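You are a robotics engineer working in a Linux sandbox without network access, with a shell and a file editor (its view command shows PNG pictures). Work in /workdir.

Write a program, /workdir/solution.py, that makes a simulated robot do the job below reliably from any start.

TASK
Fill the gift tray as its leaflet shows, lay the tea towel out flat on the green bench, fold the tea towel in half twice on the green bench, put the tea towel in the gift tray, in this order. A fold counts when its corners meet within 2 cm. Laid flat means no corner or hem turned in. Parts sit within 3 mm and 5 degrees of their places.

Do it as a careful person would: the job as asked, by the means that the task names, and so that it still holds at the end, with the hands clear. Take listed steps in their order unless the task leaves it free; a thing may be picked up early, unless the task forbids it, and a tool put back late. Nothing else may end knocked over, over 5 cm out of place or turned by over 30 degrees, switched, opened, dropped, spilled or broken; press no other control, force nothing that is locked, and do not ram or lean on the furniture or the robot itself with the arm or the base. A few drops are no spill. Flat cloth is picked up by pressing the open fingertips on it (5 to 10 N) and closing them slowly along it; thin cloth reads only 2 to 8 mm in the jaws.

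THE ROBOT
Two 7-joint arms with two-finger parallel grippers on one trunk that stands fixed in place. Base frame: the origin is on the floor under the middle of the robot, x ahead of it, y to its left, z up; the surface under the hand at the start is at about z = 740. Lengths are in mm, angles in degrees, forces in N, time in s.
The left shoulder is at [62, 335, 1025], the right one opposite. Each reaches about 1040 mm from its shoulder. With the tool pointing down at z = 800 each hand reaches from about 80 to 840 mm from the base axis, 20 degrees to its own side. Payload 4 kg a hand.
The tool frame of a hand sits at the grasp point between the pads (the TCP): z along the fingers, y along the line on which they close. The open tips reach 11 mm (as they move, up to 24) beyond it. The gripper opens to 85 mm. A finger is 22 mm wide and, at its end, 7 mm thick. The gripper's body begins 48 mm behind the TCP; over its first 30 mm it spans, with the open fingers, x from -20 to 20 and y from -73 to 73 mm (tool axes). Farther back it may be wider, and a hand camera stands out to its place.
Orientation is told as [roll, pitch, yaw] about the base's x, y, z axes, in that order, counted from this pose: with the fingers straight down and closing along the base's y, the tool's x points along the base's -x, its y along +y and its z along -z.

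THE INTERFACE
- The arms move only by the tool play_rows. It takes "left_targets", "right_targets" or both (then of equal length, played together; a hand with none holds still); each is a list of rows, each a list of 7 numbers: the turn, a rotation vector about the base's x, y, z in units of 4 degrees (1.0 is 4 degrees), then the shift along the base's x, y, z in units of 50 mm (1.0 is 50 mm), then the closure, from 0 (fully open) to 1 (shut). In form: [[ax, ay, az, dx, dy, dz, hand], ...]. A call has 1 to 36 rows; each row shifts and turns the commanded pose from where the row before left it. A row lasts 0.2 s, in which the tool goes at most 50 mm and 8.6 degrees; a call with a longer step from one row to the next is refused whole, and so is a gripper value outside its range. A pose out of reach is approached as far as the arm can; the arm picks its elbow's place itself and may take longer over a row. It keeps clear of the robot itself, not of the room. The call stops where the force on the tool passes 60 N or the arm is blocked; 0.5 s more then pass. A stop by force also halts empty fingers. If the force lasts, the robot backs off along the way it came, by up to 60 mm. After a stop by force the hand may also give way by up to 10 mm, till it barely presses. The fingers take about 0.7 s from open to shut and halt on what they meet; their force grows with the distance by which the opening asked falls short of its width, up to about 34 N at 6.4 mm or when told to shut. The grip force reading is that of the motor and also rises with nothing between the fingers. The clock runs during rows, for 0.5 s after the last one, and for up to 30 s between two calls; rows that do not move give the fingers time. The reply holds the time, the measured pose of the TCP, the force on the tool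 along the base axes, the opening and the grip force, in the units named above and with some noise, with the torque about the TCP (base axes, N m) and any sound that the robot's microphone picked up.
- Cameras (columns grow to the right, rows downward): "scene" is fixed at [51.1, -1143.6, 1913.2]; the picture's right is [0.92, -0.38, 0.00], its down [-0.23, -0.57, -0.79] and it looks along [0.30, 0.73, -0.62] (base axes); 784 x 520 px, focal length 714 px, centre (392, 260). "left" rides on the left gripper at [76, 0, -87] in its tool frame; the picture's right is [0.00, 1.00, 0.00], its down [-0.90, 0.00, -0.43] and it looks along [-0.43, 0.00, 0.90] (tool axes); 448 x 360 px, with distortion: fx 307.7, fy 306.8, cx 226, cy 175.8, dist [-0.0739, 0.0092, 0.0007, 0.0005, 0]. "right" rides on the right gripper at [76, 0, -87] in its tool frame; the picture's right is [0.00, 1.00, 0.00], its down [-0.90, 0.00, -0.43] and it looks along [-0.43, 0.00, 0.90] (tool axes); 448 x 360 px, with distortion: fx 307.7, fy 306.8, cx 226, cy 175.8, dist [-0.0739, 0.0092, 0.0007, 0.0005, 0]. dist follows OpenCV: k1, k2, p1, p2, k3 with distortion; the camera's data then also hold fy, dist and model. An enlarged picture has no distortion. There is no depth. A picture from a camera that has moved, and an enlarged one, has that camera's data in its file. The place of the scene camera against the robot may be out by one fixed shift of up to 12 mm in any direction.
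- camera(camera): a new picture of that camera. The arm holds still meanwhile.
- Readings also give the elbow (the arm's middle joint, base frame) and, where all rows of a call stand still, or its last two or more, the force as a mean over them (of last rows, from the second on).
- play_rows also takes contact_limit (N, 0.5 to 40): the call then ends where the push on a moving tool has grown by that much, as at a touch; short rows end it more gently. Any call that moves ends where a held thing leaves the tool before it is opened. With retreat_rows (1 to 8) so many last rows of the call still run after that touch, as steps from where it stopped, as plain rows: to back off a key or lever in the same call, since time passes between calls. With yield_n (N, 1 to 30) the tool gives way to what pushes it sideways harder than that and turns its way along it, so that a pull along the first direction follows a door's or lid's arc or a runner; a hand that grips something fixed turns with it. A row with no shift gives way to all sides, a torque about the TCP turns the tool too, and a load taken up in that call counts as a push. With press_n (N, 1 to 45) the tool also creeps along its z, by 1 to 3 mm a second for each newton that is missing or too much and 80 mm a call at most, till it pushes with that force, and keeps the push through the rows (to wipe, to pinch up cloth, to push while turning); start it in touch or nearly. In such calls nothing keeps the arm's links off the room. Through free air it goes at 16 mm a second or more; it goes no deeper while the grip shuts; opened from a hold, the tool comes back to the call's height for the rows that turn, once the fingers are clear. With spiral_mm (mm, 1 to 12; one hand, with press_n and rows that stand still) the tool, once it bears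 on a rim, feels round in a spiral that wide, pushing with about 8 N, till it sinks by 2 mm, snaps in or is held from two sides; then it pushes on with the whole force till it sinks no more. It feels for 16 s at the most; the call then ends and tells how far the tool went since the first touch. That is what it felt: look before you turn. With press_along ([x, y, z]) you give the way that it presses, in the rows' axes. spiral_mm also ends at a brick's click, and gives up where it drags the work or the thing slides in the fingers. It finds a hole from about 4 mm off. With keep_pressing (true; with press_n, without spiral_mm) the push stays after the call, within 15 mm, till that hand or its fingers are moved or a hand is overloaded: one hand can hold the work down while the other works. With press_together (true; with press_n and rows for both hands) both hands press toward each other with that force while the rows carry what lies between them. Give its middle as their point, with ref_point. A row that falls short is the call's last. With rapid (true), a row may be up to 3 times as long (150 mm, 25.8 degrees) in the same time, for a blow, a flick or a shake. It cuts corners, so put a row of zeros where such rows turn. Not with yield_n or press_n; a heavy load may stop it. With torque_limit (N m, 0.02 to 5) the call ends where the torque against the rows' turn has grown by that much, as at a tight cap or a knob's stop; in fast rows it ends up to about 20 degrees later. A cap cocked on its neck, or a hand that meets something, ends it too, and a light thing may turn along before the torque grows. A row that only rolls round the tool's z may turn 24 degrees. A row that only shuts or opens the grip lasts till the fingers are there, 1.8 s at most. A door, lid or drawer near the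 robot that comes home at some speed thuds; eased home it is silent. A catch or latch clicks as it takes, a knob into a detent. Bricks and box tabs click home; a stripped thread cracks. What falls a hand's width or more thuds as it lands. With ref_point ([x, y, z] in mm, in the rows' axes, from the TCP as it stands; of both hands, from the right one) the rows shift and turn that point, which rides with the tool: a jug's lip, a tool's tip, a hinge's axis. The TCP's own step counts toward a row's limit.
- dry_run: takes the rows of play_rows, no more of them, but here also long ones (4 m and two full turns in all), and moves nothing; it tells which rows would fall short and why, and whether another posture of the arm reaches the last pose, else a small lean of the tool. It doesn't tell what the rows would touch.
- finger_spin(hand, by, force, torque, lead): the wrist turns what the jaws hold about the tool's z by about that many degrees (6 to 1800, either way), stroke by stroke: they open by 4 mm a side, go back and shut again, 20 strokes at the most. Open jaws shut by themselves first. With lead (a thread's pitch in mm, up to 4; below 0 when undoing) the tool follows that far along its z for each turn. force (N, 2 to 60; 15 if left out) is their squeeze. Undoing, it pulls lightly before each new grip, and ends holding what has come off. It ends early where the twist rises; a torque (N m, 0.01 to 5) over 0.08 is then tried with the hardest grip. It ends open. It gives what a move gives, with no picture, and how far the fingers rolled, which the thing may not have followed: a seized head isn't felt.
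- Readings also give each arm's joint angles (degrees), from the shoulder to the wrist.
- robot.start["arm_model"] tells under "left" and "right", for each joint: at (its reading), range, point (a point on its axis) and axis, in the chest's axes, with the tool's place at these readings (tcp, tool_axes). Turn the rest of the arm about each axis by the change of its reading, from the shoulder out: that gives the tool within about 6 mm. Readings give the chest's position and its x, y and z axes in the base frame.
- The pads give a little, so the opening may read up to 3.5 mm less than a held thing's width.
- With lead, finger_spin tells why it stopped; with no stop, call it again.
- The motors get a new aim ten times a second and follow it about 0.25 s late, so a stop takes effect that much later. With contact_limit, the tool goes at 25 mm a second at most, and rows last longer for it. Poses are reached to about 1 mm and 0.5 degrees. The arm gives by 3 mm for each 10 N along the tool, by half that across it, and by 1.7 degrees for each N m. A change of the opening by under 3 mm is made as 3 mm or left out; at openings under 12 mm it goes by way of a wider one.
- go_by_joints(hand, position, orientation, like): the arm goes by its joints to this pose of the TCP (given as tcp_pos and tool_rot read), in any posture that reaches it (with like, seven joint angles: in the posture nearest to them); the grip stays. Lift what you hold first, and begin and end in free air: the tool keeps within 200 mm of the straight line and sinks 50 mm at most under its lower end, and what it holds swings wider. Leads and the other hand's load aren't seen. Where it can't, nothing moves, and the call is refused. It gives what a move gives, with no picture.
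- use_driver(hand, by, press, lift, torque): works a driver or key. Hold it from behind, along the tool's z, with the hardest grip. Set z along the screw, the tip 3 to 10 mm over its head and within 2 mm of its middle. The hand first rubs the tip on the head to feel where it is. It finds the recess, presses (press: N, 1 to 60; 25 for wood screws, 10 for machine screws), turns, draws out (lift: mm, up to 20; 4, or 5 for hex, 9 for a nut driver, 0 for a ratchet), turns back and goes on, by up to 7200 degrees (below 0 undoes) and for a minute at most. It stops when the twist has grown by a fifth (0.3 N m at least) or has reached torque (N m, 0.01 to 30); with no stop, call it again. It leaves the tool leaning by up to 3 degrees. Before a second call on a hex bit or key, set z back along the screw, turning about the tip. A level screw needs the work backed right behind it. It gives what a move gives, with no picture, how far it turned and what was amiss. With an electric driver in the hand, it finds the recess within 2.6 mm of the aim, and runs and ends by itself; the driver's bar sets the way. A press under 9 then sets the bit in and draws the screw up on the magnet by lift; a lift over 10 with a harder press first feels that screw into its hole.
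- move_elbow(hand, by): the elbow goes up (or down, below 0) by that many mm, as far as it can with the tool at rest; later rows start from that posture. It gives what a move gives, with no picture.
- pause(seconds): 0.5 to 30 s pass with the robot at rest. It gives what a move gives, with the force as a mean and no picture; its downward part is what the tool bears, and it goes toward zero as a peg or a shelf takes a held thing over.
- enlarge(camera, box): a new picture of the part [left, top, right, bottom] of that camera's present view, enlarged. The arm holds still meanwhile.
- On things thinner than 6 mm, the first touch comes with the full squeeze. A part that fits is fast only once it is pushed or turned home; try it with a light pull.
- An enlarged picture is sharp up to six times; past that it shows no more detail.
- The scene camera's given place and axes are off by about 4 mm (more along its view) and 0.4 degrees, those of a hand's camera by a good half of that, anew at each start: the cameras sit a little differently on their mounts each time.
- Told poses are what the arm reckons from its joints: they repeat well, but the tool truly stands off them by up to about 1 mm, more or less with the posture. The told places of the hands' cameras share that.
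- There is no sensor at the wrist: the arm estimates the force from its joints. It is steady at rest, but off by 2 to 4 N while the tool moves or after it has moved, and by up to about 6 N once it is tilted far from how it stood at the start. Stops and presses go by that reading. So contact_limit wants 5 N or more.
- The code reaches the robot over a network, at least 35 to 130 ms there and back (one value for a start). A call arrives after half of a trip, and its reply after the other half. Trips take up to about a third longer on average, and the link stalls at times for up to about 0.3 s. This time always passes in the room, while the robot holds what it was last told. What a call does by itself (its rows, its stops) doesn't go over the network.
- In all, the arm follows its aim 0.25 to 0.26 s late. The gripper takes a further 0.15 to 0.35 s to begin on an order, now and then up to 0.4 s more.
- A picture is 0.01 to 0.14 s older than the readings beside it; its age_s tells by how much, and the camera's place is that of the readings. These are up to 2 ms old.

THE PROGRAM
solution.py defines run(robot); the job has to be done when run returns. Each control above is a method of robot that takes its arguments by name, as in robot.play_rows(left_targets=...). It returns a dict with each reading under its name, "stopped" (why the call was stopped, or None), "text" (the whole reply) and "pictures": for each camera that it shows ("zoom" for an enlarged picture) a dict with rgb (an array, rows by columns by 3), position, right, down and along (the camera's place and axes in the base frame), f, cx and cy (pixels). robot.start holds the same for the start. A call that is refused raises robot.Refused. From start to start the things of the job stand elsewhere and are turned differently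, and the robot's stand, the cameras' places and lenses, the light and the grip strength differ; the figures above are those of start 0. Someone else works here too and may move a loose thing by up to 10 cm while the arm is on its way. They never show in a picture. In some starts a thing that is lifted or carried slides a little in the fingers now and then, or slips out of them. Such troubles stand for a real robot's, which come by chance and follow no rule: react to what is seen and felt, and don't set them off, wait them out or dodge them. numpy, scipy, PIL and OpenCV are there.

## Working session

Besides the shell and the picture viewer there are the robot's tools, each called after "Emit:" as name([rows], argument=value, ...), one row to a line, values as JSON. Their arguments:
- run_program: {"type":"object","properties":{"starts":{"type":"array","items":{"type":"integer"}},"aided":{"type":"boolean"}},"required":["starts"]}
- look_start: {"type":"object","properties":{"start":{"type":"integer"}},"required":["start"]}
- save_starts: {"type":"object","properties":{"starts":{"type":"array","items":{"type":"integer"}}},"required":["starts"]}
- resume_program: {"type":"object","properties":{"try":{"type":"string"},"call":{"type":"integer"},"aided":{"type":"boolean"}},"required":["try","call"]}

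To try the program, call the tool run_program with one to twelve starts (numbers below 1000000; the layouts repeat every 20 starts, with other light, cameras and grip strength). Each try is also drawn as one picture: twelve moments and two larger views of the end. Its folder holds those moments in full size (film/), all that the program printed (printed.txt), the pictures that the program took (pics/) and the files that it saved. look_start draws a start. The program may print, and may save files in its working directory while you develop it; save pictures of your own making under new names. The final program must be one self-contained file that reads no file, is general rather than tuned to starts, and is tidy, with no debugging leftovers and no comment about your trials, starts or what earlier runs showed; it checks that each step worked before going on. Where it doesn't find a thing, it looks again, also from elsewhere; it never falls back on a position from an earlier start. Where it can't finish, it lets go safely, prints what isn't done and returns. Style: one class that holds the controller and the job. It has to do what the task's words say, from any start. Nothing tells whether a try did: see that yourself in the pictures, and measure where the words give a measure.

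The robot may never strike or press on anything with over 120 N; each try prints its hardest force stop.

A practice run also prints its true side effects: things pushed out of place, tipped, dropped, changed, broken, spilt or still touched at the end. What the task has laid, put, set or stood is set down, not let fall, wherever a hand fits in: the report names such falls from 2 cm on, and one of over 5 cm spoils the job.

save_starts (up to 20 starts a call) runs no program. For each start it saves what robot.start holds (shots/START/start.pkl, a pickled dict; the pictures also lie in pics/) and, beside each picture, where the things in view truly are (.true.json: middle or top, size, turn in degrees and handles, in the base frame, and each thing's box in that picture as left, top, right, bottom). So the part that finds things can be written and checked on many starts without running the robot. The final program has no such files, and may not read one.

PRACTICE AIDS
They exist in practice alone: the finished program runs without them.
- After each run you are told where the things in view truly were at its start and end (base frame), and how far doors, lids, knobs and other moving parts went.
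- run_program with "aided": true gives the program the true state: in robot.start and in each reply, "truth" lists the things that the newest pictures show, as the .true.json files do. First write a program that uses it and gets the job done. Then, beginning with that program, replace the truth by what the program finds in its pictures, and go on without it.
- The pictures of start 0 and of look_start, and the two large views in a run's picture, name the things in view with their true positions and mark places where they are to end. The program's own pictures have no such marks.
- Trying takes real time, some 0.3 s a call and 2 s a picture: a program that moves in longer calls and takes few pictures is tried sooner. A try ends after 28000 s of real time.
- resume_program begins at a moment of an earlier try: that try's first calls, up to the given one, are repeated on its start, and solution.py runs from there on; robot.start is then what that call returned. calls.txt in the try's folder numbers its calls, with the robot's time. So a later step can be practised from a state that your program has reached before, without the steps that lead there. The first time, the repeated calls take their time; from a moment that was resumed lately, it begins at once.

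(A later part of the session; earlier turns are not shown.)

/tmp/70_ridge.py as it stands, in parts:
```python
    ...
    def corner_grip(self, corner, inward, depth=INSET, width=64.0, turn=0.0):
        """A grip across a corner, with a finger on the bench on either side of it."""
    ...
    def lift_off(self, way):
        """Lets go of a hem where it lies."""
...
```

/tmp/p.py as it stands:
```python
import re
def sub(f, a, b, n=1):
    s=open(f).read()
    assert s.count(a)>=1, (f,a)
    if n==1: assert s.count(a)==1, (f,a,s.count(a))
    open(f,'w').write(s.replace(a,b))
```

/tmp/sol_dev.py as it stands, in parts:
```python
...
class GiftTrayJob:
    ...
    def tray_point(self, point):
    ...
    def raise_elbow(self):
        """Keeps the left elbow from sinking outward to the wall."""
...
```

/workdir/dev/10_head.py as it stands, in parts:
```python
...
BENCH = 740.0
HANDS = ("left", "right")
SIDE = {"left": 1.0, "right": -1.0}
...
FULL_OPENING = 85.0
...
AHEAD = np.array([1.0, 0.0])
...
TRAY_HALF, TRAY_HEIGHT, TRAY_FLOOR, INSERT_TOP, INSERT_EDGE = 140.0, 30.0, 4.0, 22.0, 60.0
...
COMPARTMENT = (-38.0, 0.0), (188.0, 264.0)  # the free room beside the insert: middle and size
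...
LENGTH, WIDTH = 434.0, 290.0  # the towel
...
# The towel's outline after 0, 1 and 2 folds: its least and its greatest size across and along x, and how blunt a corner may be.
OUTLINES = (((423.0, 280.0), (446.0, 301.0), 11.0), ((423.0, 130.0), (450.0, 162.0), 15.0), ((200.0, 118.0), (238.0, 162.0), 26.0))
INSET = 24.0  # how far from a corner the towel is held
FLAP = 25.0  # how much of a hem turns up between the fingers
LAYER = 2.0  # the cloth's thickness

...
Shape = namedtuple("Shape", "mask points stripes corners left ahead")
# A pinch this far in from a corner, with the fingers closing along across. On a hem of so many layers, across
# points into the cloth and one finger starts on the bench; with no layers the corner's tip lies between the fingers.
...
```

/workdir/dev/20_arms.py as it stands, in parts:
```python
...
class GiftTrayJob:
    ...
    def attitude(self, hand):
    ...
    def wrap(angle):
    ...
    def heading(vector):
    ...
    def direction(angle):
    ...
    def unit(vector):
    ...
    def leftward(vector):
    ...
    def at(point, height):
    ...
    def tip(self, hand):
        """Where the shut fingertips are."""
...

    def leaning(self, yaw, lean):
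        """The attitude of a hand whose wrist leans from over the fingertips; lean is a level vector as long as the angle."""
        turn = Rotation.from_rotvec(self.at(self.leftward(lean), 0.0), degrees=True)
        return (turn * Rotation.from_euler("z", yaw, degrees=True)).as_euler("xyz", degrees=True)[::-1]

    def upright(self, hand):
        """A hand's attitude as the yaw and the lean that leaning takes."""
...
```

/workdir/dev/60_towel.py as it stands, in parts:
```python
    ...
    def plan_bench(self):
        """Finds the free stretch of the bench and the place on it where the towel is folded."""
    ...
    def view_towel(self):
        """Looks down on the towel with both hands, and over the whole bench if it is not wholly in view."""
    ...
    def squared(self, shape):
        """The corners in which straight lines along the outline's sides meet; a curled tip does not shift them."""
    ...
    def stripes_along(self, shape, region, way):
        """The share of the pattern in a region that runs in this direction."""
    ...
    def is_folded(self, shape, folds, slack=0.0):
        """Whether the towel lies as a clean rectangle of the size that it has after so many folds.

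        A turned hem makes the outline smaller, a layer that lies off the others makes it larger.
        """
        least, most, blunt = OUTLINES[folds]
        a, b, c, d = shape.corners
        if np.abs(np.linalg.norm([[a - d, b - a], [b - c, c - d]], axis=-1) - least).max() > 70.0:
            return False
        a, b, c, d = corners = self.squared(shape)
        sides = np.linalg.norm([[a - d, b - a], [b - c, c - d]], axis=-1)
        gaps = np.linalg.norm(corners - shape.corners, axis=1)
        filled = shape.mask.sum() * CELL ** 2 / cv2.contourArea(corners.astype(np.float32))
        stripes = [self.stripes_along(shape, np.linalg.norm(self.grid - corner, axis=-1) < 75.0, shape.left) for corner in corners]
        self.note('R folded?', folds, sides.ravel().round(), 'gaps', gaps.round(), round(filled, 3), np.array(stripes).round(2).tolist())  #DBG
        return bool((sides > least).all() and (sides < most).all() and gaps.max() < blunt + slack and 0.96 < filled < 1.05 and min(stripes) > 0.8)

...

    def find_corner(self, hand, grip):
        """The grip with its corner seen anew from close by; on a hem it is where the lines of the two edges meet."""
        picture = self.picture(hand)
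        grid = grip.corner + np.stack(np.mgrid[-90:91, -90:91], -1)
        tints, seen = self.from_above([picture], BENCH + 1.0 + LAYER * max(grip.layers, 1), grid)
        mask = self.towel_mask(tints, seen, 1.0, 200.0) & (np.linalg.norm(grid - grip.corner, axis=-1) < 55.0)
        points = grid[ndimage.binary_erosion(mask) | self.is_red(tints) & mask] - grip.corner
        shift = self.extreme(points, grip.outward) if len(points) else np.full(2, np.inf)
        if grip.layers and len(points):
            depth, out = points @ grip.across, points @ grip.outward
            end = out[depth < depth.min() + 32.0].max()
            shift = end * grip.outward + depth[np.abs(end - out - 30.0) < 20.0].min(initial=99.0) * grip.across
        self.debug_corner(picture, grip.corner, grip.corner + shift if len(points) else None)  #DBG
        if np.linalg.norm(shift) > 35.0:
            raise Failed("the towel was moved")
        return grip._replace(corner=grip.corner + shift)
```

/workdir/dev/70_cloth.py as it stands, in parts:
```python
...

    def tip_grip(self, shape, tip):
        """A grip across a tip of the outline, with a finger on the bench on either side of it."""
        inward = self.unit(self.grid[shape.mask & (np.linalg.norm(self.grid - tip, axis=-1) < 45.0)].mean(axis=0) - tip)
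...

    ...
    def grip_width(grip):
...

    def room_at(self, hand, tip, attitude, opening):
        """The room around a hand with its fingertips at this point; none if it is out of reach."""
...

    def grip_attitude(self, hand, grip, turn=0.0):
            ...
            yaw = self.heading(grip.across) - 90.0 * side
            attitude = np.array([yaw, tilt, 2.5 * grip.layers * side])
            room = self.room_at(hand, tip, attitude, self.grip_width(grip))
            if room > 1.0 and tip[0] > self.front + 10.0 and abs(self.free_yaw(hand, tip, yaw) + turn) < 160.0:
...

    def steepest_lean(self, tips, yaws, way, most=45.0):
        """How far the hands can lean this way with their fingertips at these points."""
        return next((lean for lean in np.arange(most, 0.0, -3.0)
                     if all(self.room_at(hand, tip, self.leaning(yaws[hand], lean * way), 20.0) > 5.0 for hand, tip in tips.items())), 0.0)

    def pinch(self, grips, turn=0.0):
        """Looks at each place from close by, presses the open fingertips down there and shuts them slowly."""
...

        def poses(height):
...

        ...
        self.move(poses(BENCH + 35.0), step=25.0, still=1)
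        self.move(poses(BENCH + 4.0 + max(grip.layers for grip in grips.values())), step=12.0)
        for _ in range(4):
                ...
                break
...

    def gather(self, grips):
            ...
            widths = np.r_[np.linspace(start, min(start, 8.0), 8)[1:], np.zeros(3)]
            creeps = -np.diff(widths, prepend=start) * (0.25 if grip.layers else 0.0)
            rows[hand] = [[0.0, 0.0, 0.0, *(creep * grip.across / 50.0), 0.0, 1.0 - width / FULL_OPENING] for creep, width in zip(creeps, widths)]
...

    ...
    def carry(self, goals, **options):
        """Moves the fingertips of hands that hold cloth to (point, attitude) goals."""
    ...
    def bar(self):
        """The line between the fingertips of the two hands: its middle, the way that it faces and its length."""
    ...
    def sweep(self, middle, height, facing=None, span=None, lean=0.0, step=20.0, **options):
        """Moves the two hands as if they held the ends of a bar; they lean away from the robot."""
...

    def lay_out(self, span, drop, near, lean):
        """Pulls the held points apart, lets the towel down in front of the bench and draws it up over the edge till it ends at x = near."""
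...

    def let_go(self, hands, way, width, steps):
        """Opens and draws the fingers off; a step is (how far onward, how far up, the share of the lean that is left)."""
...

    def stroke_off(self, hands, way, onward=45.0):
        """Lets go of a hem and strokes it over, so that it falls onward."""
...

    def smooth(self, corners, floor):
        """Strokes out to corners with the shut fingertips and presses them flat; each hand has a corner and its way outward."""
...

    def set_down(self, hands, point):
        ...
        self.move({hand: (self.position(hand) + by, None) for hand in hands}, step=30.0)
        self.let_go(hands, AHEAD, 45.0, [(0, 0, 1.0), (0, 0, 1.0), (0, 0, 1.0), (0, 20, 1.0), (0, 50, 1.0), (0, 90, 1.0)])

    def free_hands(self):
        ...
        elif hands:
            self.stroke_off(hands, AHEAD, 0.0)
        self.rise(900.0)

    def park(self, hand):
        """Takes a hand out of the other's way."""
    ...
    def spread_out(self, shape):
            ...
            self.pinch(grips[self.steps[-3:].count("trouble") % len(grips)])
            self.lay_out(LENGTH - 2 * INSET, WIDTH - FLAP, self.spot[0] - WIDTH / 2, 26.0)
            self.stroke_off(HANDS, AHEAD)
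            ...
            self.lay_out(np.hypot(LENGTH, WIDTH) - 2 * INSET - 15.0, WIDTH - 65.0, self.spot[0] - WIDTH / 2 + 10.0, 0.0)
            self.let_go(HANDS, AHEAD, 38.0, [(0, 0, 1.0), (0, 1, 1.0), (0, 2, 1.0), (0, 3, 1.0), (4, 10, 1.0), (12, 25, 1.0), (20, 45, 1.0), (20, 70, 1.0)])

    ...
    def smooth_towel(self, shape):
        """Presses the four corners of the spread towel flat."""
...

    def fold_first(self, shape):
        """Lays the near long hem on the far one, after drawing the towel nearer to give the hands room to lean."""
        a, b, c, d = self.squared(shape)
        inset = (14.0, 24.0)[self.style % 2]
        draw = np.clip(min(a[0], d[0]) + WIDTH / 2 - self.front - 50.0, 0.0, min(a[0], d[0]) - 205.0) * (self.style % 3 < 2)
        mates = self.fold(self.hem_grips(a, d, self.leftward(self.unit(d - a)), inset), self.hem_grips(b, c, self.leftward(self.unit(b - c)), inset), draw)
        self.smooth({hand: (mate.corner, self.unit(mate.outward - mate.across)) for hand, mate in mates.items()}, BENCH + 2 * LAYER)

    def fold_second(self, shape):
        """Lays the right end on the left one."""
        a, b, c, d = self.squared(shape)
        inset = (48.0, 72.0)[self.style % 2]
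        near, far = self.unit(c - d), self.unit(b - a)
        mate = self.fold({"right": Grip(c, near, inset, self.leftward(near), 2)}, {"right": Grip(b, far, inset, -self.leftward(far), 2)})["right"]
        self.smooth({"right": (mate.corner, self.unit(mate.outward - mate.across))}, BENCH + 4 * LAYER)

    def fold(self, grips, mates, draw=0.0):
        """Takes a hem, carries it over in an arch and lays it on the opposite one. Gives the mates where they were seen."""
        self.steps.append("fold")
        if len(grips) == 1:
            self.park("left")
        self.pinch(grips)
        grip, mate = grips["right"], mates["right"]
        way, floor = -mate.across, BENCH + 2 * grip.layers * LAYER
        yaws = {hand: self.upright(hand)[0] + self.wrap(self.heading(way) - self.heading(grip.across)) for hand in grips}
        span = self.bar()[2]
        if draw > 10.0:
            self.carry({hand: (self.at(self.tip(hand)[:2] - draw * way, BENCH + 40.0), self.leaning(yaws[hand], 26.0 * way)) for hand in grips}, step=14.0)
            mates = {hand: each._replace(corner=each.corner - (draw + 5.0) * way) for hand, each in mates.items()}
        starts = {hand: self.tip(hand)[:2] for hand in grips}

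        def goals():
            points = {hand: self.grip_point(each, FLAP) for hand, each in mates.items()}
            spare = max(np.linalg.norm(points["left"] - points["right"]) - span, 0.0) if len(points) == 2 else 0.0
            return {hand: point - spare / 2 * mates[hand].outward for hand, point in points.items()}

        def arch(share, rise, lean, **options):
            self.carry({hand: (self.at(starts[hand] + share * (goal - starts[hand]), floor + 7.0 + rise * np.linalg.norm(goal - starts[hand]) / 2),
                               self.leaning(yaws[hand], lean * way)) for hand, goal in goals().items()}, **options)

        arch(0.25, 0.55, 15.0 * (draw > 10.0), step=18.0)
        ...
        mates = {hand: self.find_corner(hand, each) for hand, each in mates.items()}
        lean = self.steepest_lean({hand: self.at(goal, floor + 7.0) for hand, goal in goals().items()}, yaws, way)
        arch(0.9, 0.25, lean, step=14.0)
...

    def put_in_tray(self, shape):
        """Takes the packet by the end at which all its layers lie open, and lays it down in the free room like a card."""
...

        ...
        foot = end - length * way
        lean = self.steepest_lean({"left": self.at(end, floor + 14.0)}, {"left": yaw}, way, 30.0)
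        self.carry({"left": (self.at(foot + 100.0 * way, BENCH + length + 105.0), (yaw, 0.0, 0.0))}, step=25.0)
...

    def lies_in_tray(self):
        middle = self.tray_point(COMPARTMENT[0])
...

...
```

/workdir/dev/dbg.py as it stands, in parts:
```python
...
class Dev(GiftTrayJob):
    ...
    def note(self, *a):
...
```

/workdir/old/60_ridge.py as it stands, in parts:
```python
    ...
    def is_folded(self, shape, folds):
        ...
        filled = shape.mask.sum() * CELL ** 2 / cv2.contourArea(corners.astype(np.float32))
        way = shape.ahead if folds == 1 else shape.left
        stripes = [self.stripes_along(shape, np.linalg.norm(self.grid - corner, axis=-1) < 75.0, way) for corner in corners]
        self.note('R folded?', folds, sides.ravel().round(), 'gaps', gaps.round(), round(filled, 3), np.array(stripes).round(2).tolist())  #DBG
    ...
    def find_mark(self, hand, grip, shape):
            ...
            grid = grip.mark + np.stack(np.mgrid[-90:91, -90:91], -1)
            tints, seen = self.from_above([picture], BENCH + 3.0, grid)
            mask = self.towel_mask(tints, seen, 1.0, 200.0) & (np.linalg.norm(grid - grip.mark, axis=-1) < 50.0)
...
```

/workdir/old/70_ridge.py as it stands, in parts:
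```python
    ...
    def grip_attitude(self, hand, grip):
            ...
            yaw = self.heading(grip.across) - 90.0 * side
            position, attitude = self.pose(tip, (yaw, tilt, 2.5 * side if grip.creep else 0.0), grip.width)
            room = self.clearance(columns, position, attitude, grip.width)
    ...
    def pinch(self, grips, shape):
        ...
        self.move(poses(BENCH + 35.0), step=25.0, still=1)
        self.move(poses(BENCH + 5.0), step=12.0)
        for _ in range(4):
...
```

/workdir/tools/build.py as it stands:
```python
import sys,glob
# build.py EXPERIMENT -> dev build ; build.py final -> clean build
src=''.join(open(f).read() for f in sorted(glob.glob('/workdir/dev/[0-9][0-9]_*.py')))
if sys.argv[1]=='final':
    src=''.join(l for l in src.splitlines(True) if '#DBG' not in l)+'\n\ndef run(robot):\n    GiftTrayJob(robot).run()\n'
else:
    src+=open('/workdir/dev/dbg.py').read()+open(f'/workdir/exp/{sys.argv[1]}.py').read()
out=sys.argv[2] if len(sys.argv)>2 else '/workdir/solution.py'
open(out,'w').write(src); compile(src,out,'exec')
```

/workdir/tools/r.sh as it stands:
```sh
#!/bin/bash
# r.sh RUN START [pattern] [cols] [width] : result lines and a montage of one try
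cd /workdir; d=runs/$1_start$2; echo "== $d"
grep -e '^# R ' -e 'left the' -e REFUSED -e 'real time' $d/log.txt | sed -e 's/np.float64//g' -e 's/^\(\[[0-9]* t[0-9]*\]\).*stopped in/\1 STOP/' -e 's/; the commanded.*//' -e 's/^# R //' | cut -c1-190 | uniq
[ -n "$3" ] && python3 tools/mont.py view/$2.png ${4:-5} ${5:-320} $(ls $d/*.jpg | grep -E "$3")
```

```bash
cd /workdir && cat > /tmp/e2.py <<'E'
exec(open('/tmp/p.py').read())
f='dev/20_arms.py'
sub(f,'def leaning(self, yaw, lean):','def leaning(self, yaw, lean, tilt=0.0):')
sub(f,'Rotation.from_euler("z", yaw, degrees=True)','Rotation.from_euler("yz", (tilt, yaw), degrees=True)')
f='dev/70_cloth.py'
sub(f,'''    def steepest_lean(self, tips, yaws, way, most=45.0):
        """How far the hands can lean this way with their fingertips at these points."""
        return next((lean for lean in np.arange(most, 0.0, -3.0)
                     if all(self.room_at(hand, tip, self.leaning(yaws[hand], lean * way), 20.0) > 5.0 for hand, tip in tips.items())), 0.0)
''','''    def steepest_lean(self, goals, way, most=45.0):
        """How far hands can lean this way; a goal is (point of the fingertips, yaw, tilt)."""
        return next((lean for lean in np.arange(most, 0.0, -3.0)
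                     if all(self.room_at(hand, tip, self.leaning(yaw, lean * way, tilt), 20.0) > 5.0 for hand, (tip, yaw, tilt) in goals.items())), 0.0)
''')
sub(f,"yaws = {hand: self.upright(hand)[0] + self.wrap(self.heading(way) - self.heading(grip.across)) for hand in grips}\n        span = self.bar()[2]",
"yaws = {hand: self.attitude(hand)[0] + self.wrap(self.heading(way) - self.heading(grip.across)) for hand in grips}\n        tilts, span = {hand: self.attitude(hand)[1] for hand in grips}, self.bar()[2]")
sub(f,"self.leaning(yaws[hand], 26.0 * way))","self.leaning(yaws[hand], 26.0 * way, tilts[hand]))")
sub(f,"self.leaning(yaws[hand], lean * way)) for hand, goal in goals()","self.leaning(yaws[hand], lean * way, tilts[hand])) for hand, goal in goals()")
sub(f,"self.steepest_lean({hand: self.at(goal, floor + 7.0) for hand, goal in goals().items()}, yaws, way)","self.steepest_lean({hand: (self.at(goal, floor + 7.0), yaws[hand], tilts[hand]) for hand, goal in goals().items()}, way)")
sub(f,'self.steepest_lean({"left": self.at(end, floor + 14.0)}, {"left": yaw}, way, 30.0)','self.steepest_lean({"left": (self.at(end, floor + 14.0), yaw, 0.0)}, way, 30.0)')
E
python3 /tmp/e2.py; cat > exp/m5.py <<'E'
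def experiment(j):
    j.refind(); j.plan_bench()
    j.smooth_towel(j.view_towel())
    shape=j.view_towel(); j.is_folded(shape,0); j.note('R FLAT',j.n)
    j.fold_first(shape)
    shape=j.view_towel(); j.is_folded(shape,1); j.note('R HALF',j.n)
    j.fold_second(shape)
    shape=j.view_towel(); j.is_folded(shape,2); j.note('R PACKET',j.n)
    j.put_in_tray(shape)
E
python3 tools/build.py m5;  python3 tools/check.py | grep -v 'unused local'
```

```text
undefined attrs {'style', 'shots'}
unused methods {'run'}
unused attrs {'variant'}
unused globals {'json'}
```

Emit:
resume_program(try="runs/015_start7", call=294, aided=true)

```text
start 7: the program ran to its end; ended at 531 s after 125 calls; force stops 0; side effects: none; picture: runs/063_start7/film.png
truly, at the start (base frame, mm): gift tray middle [419.0, 304.0, 755.0], turned -96.0 degrees; candle tin middle [538.0, 96.0, 761.0], turned -69.0 degrees; match jar middle [608.0, 135.0, 769.0], turned -74.0 degrees; beeswax votive middle [452.0, 69.0, 765.0], turned 117.0 degrees; tin lid middle [286.0, 15.0, 746.0], turned -87.0 degrees; jar cork middle [370.0, 39.0, 751.0], turned 32.0 degrees; tea towel middle [380.0, -123.0, 761.0], its own corners [[476.0, -21.0, 751.0], [485.0, -76.0, 746.0], [312.0, -248.0, 741.0], [407.0, -42.0, 762.0]], 21% lying open; green bench top [588.0, -244.0, 740.0], turned -90.0 degrees; gift tray top [422.0, 342.0, 744.0], turned -96.0 degrees; gift tray leaflet middle [761.0, 136.0, 873.0], turned -94.0 degrees
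truly, at the end (base frame, mm): gift tray middle [419.0, 304.0, 755.0], turned -96.0 degrees; candle tin middle [491.0, 201.0, 769.0], turned -69.0 degrees; beeswax votive middle [325.0, 217.0, 773.0], turned 117.0 degrees; tin lid middle [491.0, 201.0, 787.0], turned -87.0 degrees; tea towel middle [404.0, 199.0, 772.0], its own corners [[484.0, 62.0, 745.0], [456.0, 46.0, 747.0], [354.0, 298.0, 753.0], [499.0, 311.0, 745.0]], 30% lying open; gift tray top [423.0, 342.0, 744.0], turned -96.0 degrees; yellow t-shirt middle [472.0, -568.0, 775.0], its own corners (two of the hem, then the upper outer ends) [[392.0, -564.0, 743.0], [468.0, -546.0, 742.0], [490.0, -667.0, 741.0], [412.0, -496.0, 743.0]], the middle of its top edge [565.0, -621.0, 742.0], 17% lying open; folded yellow t-shirt middle [460.0, -835.0, 771.0], turned -89.0 degrees; folded yellow t-shirt middle [457.0, -832.0, 750.0], turned -91.0 degrees; gift tray leaflet middle [761.0, 136.0, 873.0], turned -94.0 degrees
```

```bash
cd /workdir; tools/r.sh 063 7 'shape|pinched|down|free|packet|corner' 5 360 | cut -c1-220; grep -e 'R down' -e 'R free' -e 'R pinched' runs/063_start7/log.txt
```

```text
== runs/063_start7
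zone [-468.  144.] [ 455. -135.] 656.0
view TRUE [[301,116,741],[584,106,747],[586,-319,741],[297,-315,741]] open 0.98 top 750 d [283,289,431,425,520,510]
STATE 17 394 folds s ['smooth']
view TRUE [[298,117,741],[584,106,746],[586,-319,741],[295,-315,741]] open 0.98 top 750 d [286,291,432,425,523,511]
folded? 0 [432. 288. 435. 289.] gaps [4. 7. 3. 2.] 1.008 [1.0, 1.0, 0.99, 1.0]
FLAT 31
pinched 41 [1.9, 5.5] [[315, 102, 741], [316, -303, 746]] TRUE [[317,116,741],[576,101,746],[569,-326,741],[311,-311,741]] open 0.94 top 758 d [259,258,427,427,509,490]
down lean 45 mates [[497.0, 101.0], [479.0, -331.0]] 51 [1.9, 2.9] [[472, 86, 751], [454, -318, 750]] TRUE [[454,92,750],[496,92,746],[479,-331,741],[451,-322,748]] open 0.48 top 767 d [42,3
free 55 [19.9, 19.6] [[517, 87, 820], [499, -318, 820]] TRUE [[487,92,765],[496,92,747],[481,-330,741],[468,-322,762]] open 0.49 top 765 d [20,26,414,422,423,415]
view TRUE [[507,93,747],[496,94,747],[481,-331,741],[479,-326,754]] open 0.5 top 759 d [11,14,420,425,425,420]
folded? 1 [437. 141. 429. 144.] gaps [10.  5.  5.  8.] 1.014 [0.89, 0.85, 0.99, 0.99]
HALF 64
pinched 74 [1.9] [[437, -311, 742]] TRUE [[506,90,751],[495,92,747],[466,-330,750],[458,-322,757]] open 0.48 top 770 d [12,13,415,423,422,416]
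down lean 27 mates [[509.0, 94.0]] 81 [1.9] [[460, 73, 754]] TRUE [[514,88,742],[495,92,748],[595,-60,741],[481,88,756]] open 0.36 top 779 d [20,187,36,182,169,17]
free 84 [19.9] [[463, 117, 824]] TRUE [[514,88,743],[495,92,748],[595,-60,741],[480,90,745]] open 0.36 top 770 d [20,189,34,182,169,15]
view TRUE [[514,88,743],[495,92,747],[596,-60,741],[477,90,744]] open 0.36 top 770 d [20,191,37,183,169,18]
folded? 2 [217. 133. 266. 206.] gaps [ 2. 10. 40.  7.] 1.144 [0.93, 0.67, 0.63, 0.68]
PACKET 93
pinched 103 [8.4] [[468, 79, 744]] TRUE [[515,83,741],[496,87,743],[598,-51,741],[470,82,744]] open 0.36 top 767 d [20,185,45,172,158,26]
packet 107 [2.4] [[459, -63, 1036]] TRUE [[514,88,743],[495,92,748],[484,6,835],[460,-63,1039]] open 0.25 top 1043 d [20,217,337,123,127,332]
down lean 27 115 [2.4] [[501, 307, 758]] TRUE [[484,62,745],[456,46,747],[354,298,753],[502,304,760]] open 0.29 top 825 d [32,148,243,272,270,262]
free 118 [20.4] [[522, 304, 827]] TRUE [[484,62,745],[456,46,747],[354,298,753],[499,311,745]] open 0.3 top 825 d [32,146,249,272,270,268]
view TRUE [[484,62,745],[456,46,747],[354,298,753],[499,311,745]] open 0.3 top 825 d [32,146,249,272,270,268]
in tray 0.863 0.45
# real time 522
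# R pinched 41 [1.9, 5.5] [[315, 102, 741], [316, -303, 746]] TRUE [[317,116,741],[576,101,746],[569,-326,741],[311,-311,741]] open 0.94 top 758 d [259,258,427,427,509,490]
# R down lean 45 mates [[497.0, 101.0], [479.0, -331.0]] 51 [1.9, 2.9] [[472, 86, 751], [454, -318, 750]] TRUE [[454,92,750],[496,92,746],[479,-331,741],[451,-322,748]] open 0.48 top 767 d [42,30,414,423,424,416]
# R free 55 [19.9, 19.6] [[517, 87, 820], [499, -318, 820]] TRUE [[487,92,765],[496,92,747],[481,-330,741],[468,-322,762]] open 0.49 top 765 d [20,26,414,422,423,415]
# R pinched 74 [1.9] [[437, -311, 742]] TRUE [[506,90,751],[495,92,747],[466,-330,750],[458,-322,757]] open 0.48 top 770 d [12,13,415,423,422,416]
# R down lean 27 mates [[509.0, 94.0]] 81 [1.9] [[460, 73, 754]] TRUE [[514,88,742],[495,92,748],[595,-60,741],[481,88,756]] open 0.36 top 779 d [20,187,36,182,169,17]
# R free 84 [19.9] [[463, 117, 824]] TRUE [[514,88,743],[495,92,748],[595,-60,741],[480,90,745]] open 0.36 top 770 d [20,189,34,182,169,15]
# R pinched 103 [8.4] [[468, 79, 744]] TRUE [[515,83,741],[496,87,743],[598,-51,741],[470,82,744]] open 0.36 top 767 d [20,185,45,172,158,26]
# R down lean 27 115 [2.4] [[501, 307, 758]] TRUE [[484,62,745],[456,46,747],[354,298,753],[502,304,760]] open 0.29 top 825 d [32,148,243,272,270,262]
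# R free 118 [20.4] [[522, 304, 827]] TRUE [[484,62,745],[456,46,747],[354,298,753],[499,311,745]] open 0.3 top 825 d [32,146,249,272,270,268]
```

View /workdir/view/7.png

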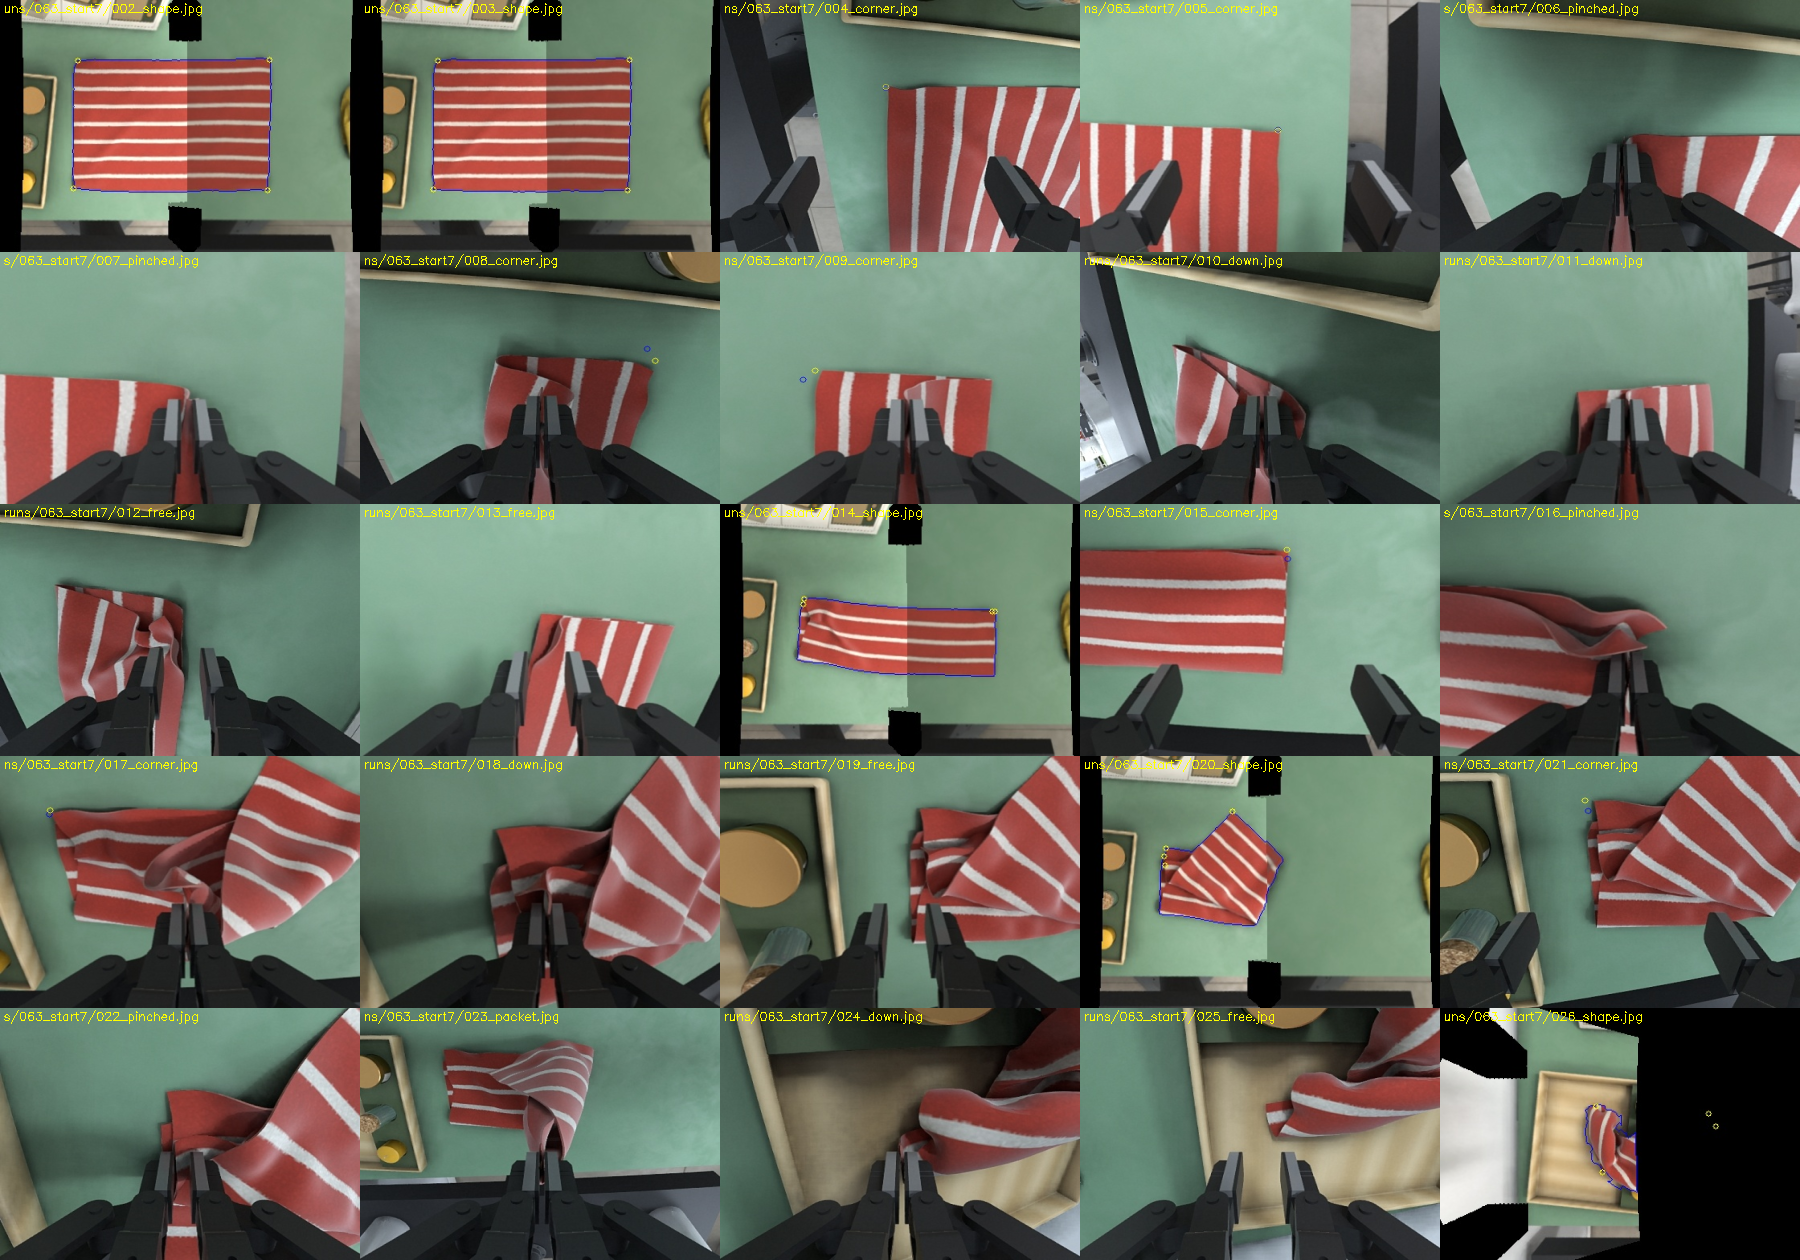

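```bash
cd /workdir && cp dev/70_cloth.py old/70_arc.py && cat > /tmp/e3.py <<'E'
exec(open('/tmp/p.py').read())
def cut(f,a,b,new):
    s=open(f).read(); i=s.index(a); k=s.index(b,i); open(f,'w').write(s[:i]+new+s[k:])
f='dev/10_head.py'
sub(f,"((423.0, 130.0), (450.0, 162.0), 15.0)","((281.0, 204.0), (308.0, 230.0), 15.0)")
s=open(f).read(); i=s.index('# A pinch this far in')
open(f,'w').write(s[:i]+'''# A pinch this far in from a corner; the fingers stand this wide open and close along across. With no depth, the
# corner's tip lies between them. Else one finger starts on the bench and the other this deep in from a hem.
Grip = namedtuple("Grip", "corner outward inset across width depth roll", defaults=(0.0, 0.0))
''')
f='dev/60_towel.py'
sub(f,"        stripes = [self.stripes_along(shape, np.linalg.norm(self.grid - corner, axis=-1) < 75.0, shape.left)","        way = shape.ahead if folds == 1 else shape.left\n        stripes = [self.stripes_along(shape, np.linalg.norm(self.grid - corner, axis=-1) < 75.0, way)")
sub(f,"def find_corner(self, hand, grip):","def find_corner(self, hand, grip, reach=35.0):")
sub(f,"np.mgrid[-90:91, -90:91]","np.mgrid[-120:121, -120:121]")
sub(f,"BENCH + 1.0 + LAYER * max(grip.layers, 1), grid)","BENCH + 3.0, grid)")
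sub(f,"axis=-1) < 55.0)","axis=-1) < reach + 20.0)")
sub(f,"if grip.layers and len(points)","if grip.depth and len(points)")
sub(f,"np.linalg.norm(shift) > 35.0","np.linalg.norm(shift) > reach")
f='dev/70_cloth.py'
cut(f,"    def tip_grip","    def room_at",'''    def corner_grip(self, corner, outward, inset=INSET, width=64.0):
        """A grip across a corner, with a finger on the bench on either side of it."""
        return Grip(corner, self.unit(outward), inset, self.leftward(self.unit(outward)), width)

    def tip_grip(self, shape, tip):
        return self.corner_grip(tip, tip - self.grid[shape.mask & (np.linalg.norm(self.grid - tip, axis=-1) < 45.0)].mean(axis=0))

    def hem_grips(self, first, second, inward, inset=INSET, roll=2.5):
        """Grips at the left and the right end of a hem, which turn it up between the fingers."""
        along = self.unit(first - second)
        return {hand: Grip(end, side * along, inset, inward, 40.0, 30.0, roll) for (hand, side), end in zip(SIDE.items(), (first, second))}

    @staticmethod
    def grip_point(grip, spare=None):
        """Where the hand comes down for a grip; with the length that slips from a hem grip, the point that is held."""
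        depth = grip.depth and grip.depth - (grip.width / 2 if spare is None else spare)
        return grip.corner - grip.inset * grip.outward + depth * grip.across

''')
sub(f,"2.5 * grip.layers * side","grip.roll * side")
s=open(f).read().replace("self.grip_width(grip)","grip.width"); open(f,'w').write(s)
sub(f,"poses(BENCH + 4.0 + max(grip.layers for grip in grips.values()))","poses(BENCH + 5.0)")
sub(f,"(0.25 if grip.layers else 0.0)","(0.25 if grip.depth else 0.0)")
cut(f,"    def lay_out","    def let_go",'''    def hang_over_edge(self, span, drop):
        """Lifts the towel, pulls the held points apart and lets its end down in front of the bench."""
        (middle, _, length), y = self.bar(), self.spot[1]
        self.sweep(middle + 0.25 * (self.spot - middle), 900.0, span=min(length, span) - 6.0, step=25.0)
        self.sweep((390.0, y), BENCH + drop + 40.0, 0.0, step=28.0)
        self.sweep((390.0, y), BENCH + drop + 40.0, 0.0, span, step=5.0, contact_limit=6)
        self.debug_held(f'stretched {self.bar()[2]:.0f}', [])  #DBG
        self.sweep((self.front - 40.0, y), BENCH + drop + 30.0, 0.0, lean=25.0, step=25.0, still=2)
        self.sweep((self.front - 40.0, y), BENCH + drop - 40.0, 0.0, lean=25.0)

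    def lay_out(self, span, drop, near, lean):
        """Draws the hanging towel up over the bench's edge and lays it down, so that it begins at x = near."""
        self.hang_over_edge(span, drop)
        self.sweep((self.front + 0.4 * drop, self.spot[1]), BENCH + 0.45 * drop, lean=20.0)
        self.sweep((near + drop - 35.0, self.spot[1]), BENCH + 28.0, lean=lean)
        self.sweep((near + drop, self.spot[1]), BENCH + 8.0, lean=lean, step=12.0, still=1)

''')
sub(f,'''    def smooth(self''','''    def lift_off(self, hands):
        """Lets go of corners where they lie."""
        self.let_go(hands, AHEAD, 38.0, [(0, up, 1.0) for up in (0, 1, 2, 3, 12, 30, 65)])

    def smooth(self''')
sub(f,"self.let_go(HANDS, AHEAD, 38.0, [(0, 0, 1.0), (0, 1, 1.0), (0, 2, 1.0), (0, 3, 1.0), (4, 10, 1.0), (12, 25, 1.0), (20, 45, 1.0), (20, 70, 1.0)])","self.lift_off(HANDS)")
sub(f,"self.let_go(hands, AHEAD, 45.0, [(0, 0, 1.0), (0, 0, 1.0), (0, 0, 1.0), (0, 20, 1.0), (0, 50, 1.0), (0, 90, 1.0)])","self.lift_off(hands)")
sub(f,"self.stroke_off(hands, AHEAD, 0.0)","self.lift_off(hands)")
sub(f,"WIDTH - FLAP, self.spot","WIDTH - INSET, self.spot")
cut(f,"    def fold_first","    def lies_in_tray",'''    def fold_first(self, shape):
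        self.fold(shape, LENGTH, WIDTH, 1, (0.0, 18.0)[self.style % 2])

    def fold_second(self, shape):
        self.fold(shape, WIDTH, LENGTH / 2, 2, (18.0, 26.0, 0.0)[self.style % 3])

    def fold(self, shape, size, width, layers, inset):
        """Hangs the towel from the corners of its left side, lays the lower half out and the upper half back on it.

        The new fold ends on the far side, and what was the far side ends on the left.
        """
        self.steps.append("fold")

        def grips_at(first, second):
            along = self.unit(first - second)
            inward = -self.leftward(along)
            if not inset:
                return self.hem_grips(first, second, inward, 14.0, (2.5, 8.0)[layers - 1])
            return {hand: self.corner_grip(end, side * along - inward, inset, 2 * inset + 33.0) for (hand, side), end in zip(SIDE.items(), (first, second))}

        a, b, _, _ = self.squared(shape)
        self.pinch(grips_at(b, a), 115.0 - self.heading(b - a))
        span, y, near, floor = self.bar()[2], self.spot[1], self.spot[0] - 115.0, BENCH + 2 * layers * LAYER
        half = size / 2 - (0.7 * inset or 25.0)
        self.hang_over_edge(span, size / 2 + half)
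        self.sweep((self.front + 0.25 * size, y), BENCH + half + 0.15 * size, lean=12.0)
        self.sweep((near + size / 2 + 20.0, y), BENCH + half + 12.0)
        self.sweep((near + size / 2 - 0.15 * half, y), BENCH + 0.9 * half)
        self.sweep((near + size / 2 - 0.6 * half, y), floor + 0.52 * half, still=2)
        mates = grips_at(np.array([near, y + width / 2]), np.array([near, y - width / 2]))
        mates = {hand: self.find_corner(hand, mate, 70.0) for hand, mate in mates.items()}
        mates = grips_at(mates["left"].corner, mates["right"].corner)
        left, right = (self.grip_point(mate, 5.0) for mate in mates.values())
        middle, facing, span = (left + right) / 2, self.heading(left - right) - 90.0, min(np.linalg.norm(left - right), span)
        self.sweep(middle + 0.17 * half * self.direction(facing), floor + 0.25 * half, facing, span, step=14.0)
        self.sweep(middle, floor + 3.0, facing, span, step=9.0, still=1)
        self.debug_held(f'down mates {[m.corner.round().tolist() for m in mates.values()]}', HANDS)  #DBG
        if inset:
            self.lift_off(HANDS)
        else:
            self.stroke_off(HANDS, -self.direction(facing), 35.0)
        self.debug_held('free', HANDS)  #DBG
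        self.smooth({hand: (mate.corner, self.direction(facing + 135.0 * SIDE[hand])) for hand, mate in mates.items()}, floor)

    def put_in_tray(self, shape):
        """Takes the packet across the corner in which all four lie, and lays it down in the free room like a card."""
        self.steps.append("tray")
        grip = self.corner_grip(self.squared(shape)[3], -shape.left - shape.ahead, 25.0, FULL_OPENING)
        along = self.direction(self.tray[2] + 90.0)
        along *= np.sign(along[0])
        across = self.leftward(along)
        turn = self.wrap(self.heading(along - across) - self.heading(grip.outward))
        self.park("right")
        self.pinch({"left": grip}, turn - 70.0)
        length, yaw = np.hypot(LENGTH, WIDTH) / 2 - grip.inset, self.upright("left")[0] + turn
        end = self.tray_point(COMPARTMENT[0]) + (LENGTH / 4 - 18.0) * along - (WIDTH / 4 - 24.0) * across
        way, held = self.unit(LENGTH * along - WIDTH * across), self.tip("left")[:2]

        def on_arc(foot, outward, angle, floor):
            return self.at(foot + (length - 10.0) * np.cos(np.radians(angle)) * outward, floor + (length - 10.0) * np.sin(np.radians(angle)))

        foot = held - length * grip.outward
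        for angle in (30.0, 65.0):
            self.carry({"left": (on_arc(foot, grip.outward, angle, BENCH), None)}, step=22.0)
        self.carry({"left": (self.at(held - 0.7 * length * grip.outward, BENCH + length + 105.0), None)}, step=25.0)
        self.debug_held('packet', ['left'])  #DBG
        foot, lean = end - length * way, 8.0 * along - 22.0 * across
        self.carry({"left": (self.at(foot + 100.0 * way, BENCH + length + 105.0), self.leaning(yaw, lean))}, step=25.0)
        self.raise_elbow()
        self.carry({"left": (self.at(foot + 25.0 * way, BENCH + length + 45.0), None)}, step=20.0, still=3)
        for angle, share in ((84.0, 1.0), (60.0, 1.0), (35.0, 0.6), (15.0, 0.2)):
            self.carry({"left": (on_arc(foot, way, angle, BENCH + TRAY_FLOOR), self.leaning(yaw, share * lean))}, step=18.0)
        self.carry({"left": (self.at(end, BENCH + TRAY_FLOOR + 6.0), (yaw, 0.0, 0.0))}, step=12.0, still=1)
        self.debug_held('down', ['left'])  #DBG
        self.lift_off(["left"])
        self.debug_held('free', ['left'])  #DBG
        return self.lies_in_tray()

''')
cut(f,"    def steepest_lean","    def pinch","")
sub('dev/10_head.py',"FLAP = 25.0  # how much of a hem turns up between the fingers\n","")
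sub('dev/20_arms.py','def leaning(self, yaw, lean, tilt=0.0):','def leaning(self, yaw, lean):')
sub('dev/20_arms.py','Rotation.from_euler("yz", (tilt, yaw), degrees=True)','Rotation.from_euler("z", yaw, degrees=True)')
E
python3 /tmp/e3.py; cat > exp/m5.py <<'E'
def experiment(j):
    j.refind(); j.plan_bench()
    j.fold_first(j.view_towel())
    shape=j.view_towel(); j.is_folded(shape,1); j.note('R HALF',j.n)
    j.fold_second(shape)
    shape=j.view_towel(); j.is_folded(shape,2); j.note('R PACKET',j.n)
    j.put_in_tray(shape)
E
python3 tools/build.py m5;  python3 tools/check.py | grep -v 'unused local'
```

```text
undefined attrs {'shots', 'style'}
unused methods {'run'}
unused attrs {'variant'}
unused globals {'json'}
```

Emit:
resume_program(try="runs/015_start7", call=294, aided=true)

```text
start 7: the program ran to its end; ended at 519 s after 80 calls; force stops 0; side effects: gift towel is still touched; picture: runs/064_start7/film.png
truly, at the start (base frame, mm): gift tray middle [419.0, 304.0, 755.0], turned -96.0 degrees; candle tin middle [538.0, 96.0, 761.0], turned -69.0 degrees; match jar middle [608.0, 135.0, 769.0], turned -74.0 degrees; beeswax votive middle [452.0, 69.0, 765.0], turned 117.0 degrees; tin lid middle [286.0, 15.0, 746.0], turned -87.0 degrees; jar cork middle [370.0, 39.0, 751.0], turned 32.0 degrees; tea towel middle [380.0, -123.0, 761.0], its own corners [[476.0, -21.0, 751.0], [485.0, -76.0, 746.0], [312.0, -248.0, 741.0], [407.0, -42.0, 762.0]], 21% lying open; green bench top [588.0, -244.0, 740.0], turned -90.0 degrees; gift tray top [422.0, 342.0, 744.0], turned -96.0 degrees; gift tray leaflet middle [761.0, 136.0, 873.0], turned -94.0 degrees
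truly, at the end (base frame, mm): gift tray middle [419.0, 304.0, 755.0], turned -96.0 degrees; candle tin middle [491.0, 201.0, 769.0], turned -69.0 degrees; match jar middle [406.0, 209.0, 777.0], turned -74.0 degrees; beeswax votive middle [325.0, 217.0, 773.0], turned 117.0 degrees; tin lid middle [491.0, 201.0, 787.0], turned -87.0 degrees; jar cork middle [406.0, 209.0, 808.0], turned 32.0 degrees; tea towel middle [457.0, -187.0, 765.0], its own corners [[456.0, -298.0, 741.0], [399.0, -234.0, 836.0], [396.0, -238.0, 836.0], [423.0, -282.0, 741.0]], 23% lying open; green bench top [588.0, -244.0, 740.0], turned -90.0 degrees; gift tray top [423.0, 342.0, 744.0], turned -96.0 degrees; yellow t-shirt middle [472.0, -568.0, 775.0], its own corners (two of the hem, then the upper outer ends) [[392.0, -564.0, 743.0], [468.0, -546.0, 742.0], [490.0, -667.0, 741.0], [412.0, -496.0, 743.0]], the middle of its top edge [565.0, -621.0, 742.0], 17% lying open; gift tray leaflet middle [761.0, 136.0, 873.0], turned -94.0 degrees
CRASH solution.py", line 1299, in fold
    mates = {hand: self.find_corner(hand, mate, 70.0) for hand, mate in mates.items()}
                   ~~~~~~~~~~~~~~~~^^^^^^^^^^^^^^^^^^
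  File "solution.py", line 989, in find_corner
    raise Failed("the towel was moved")
<run_path>.Failed: the towel was moved
```

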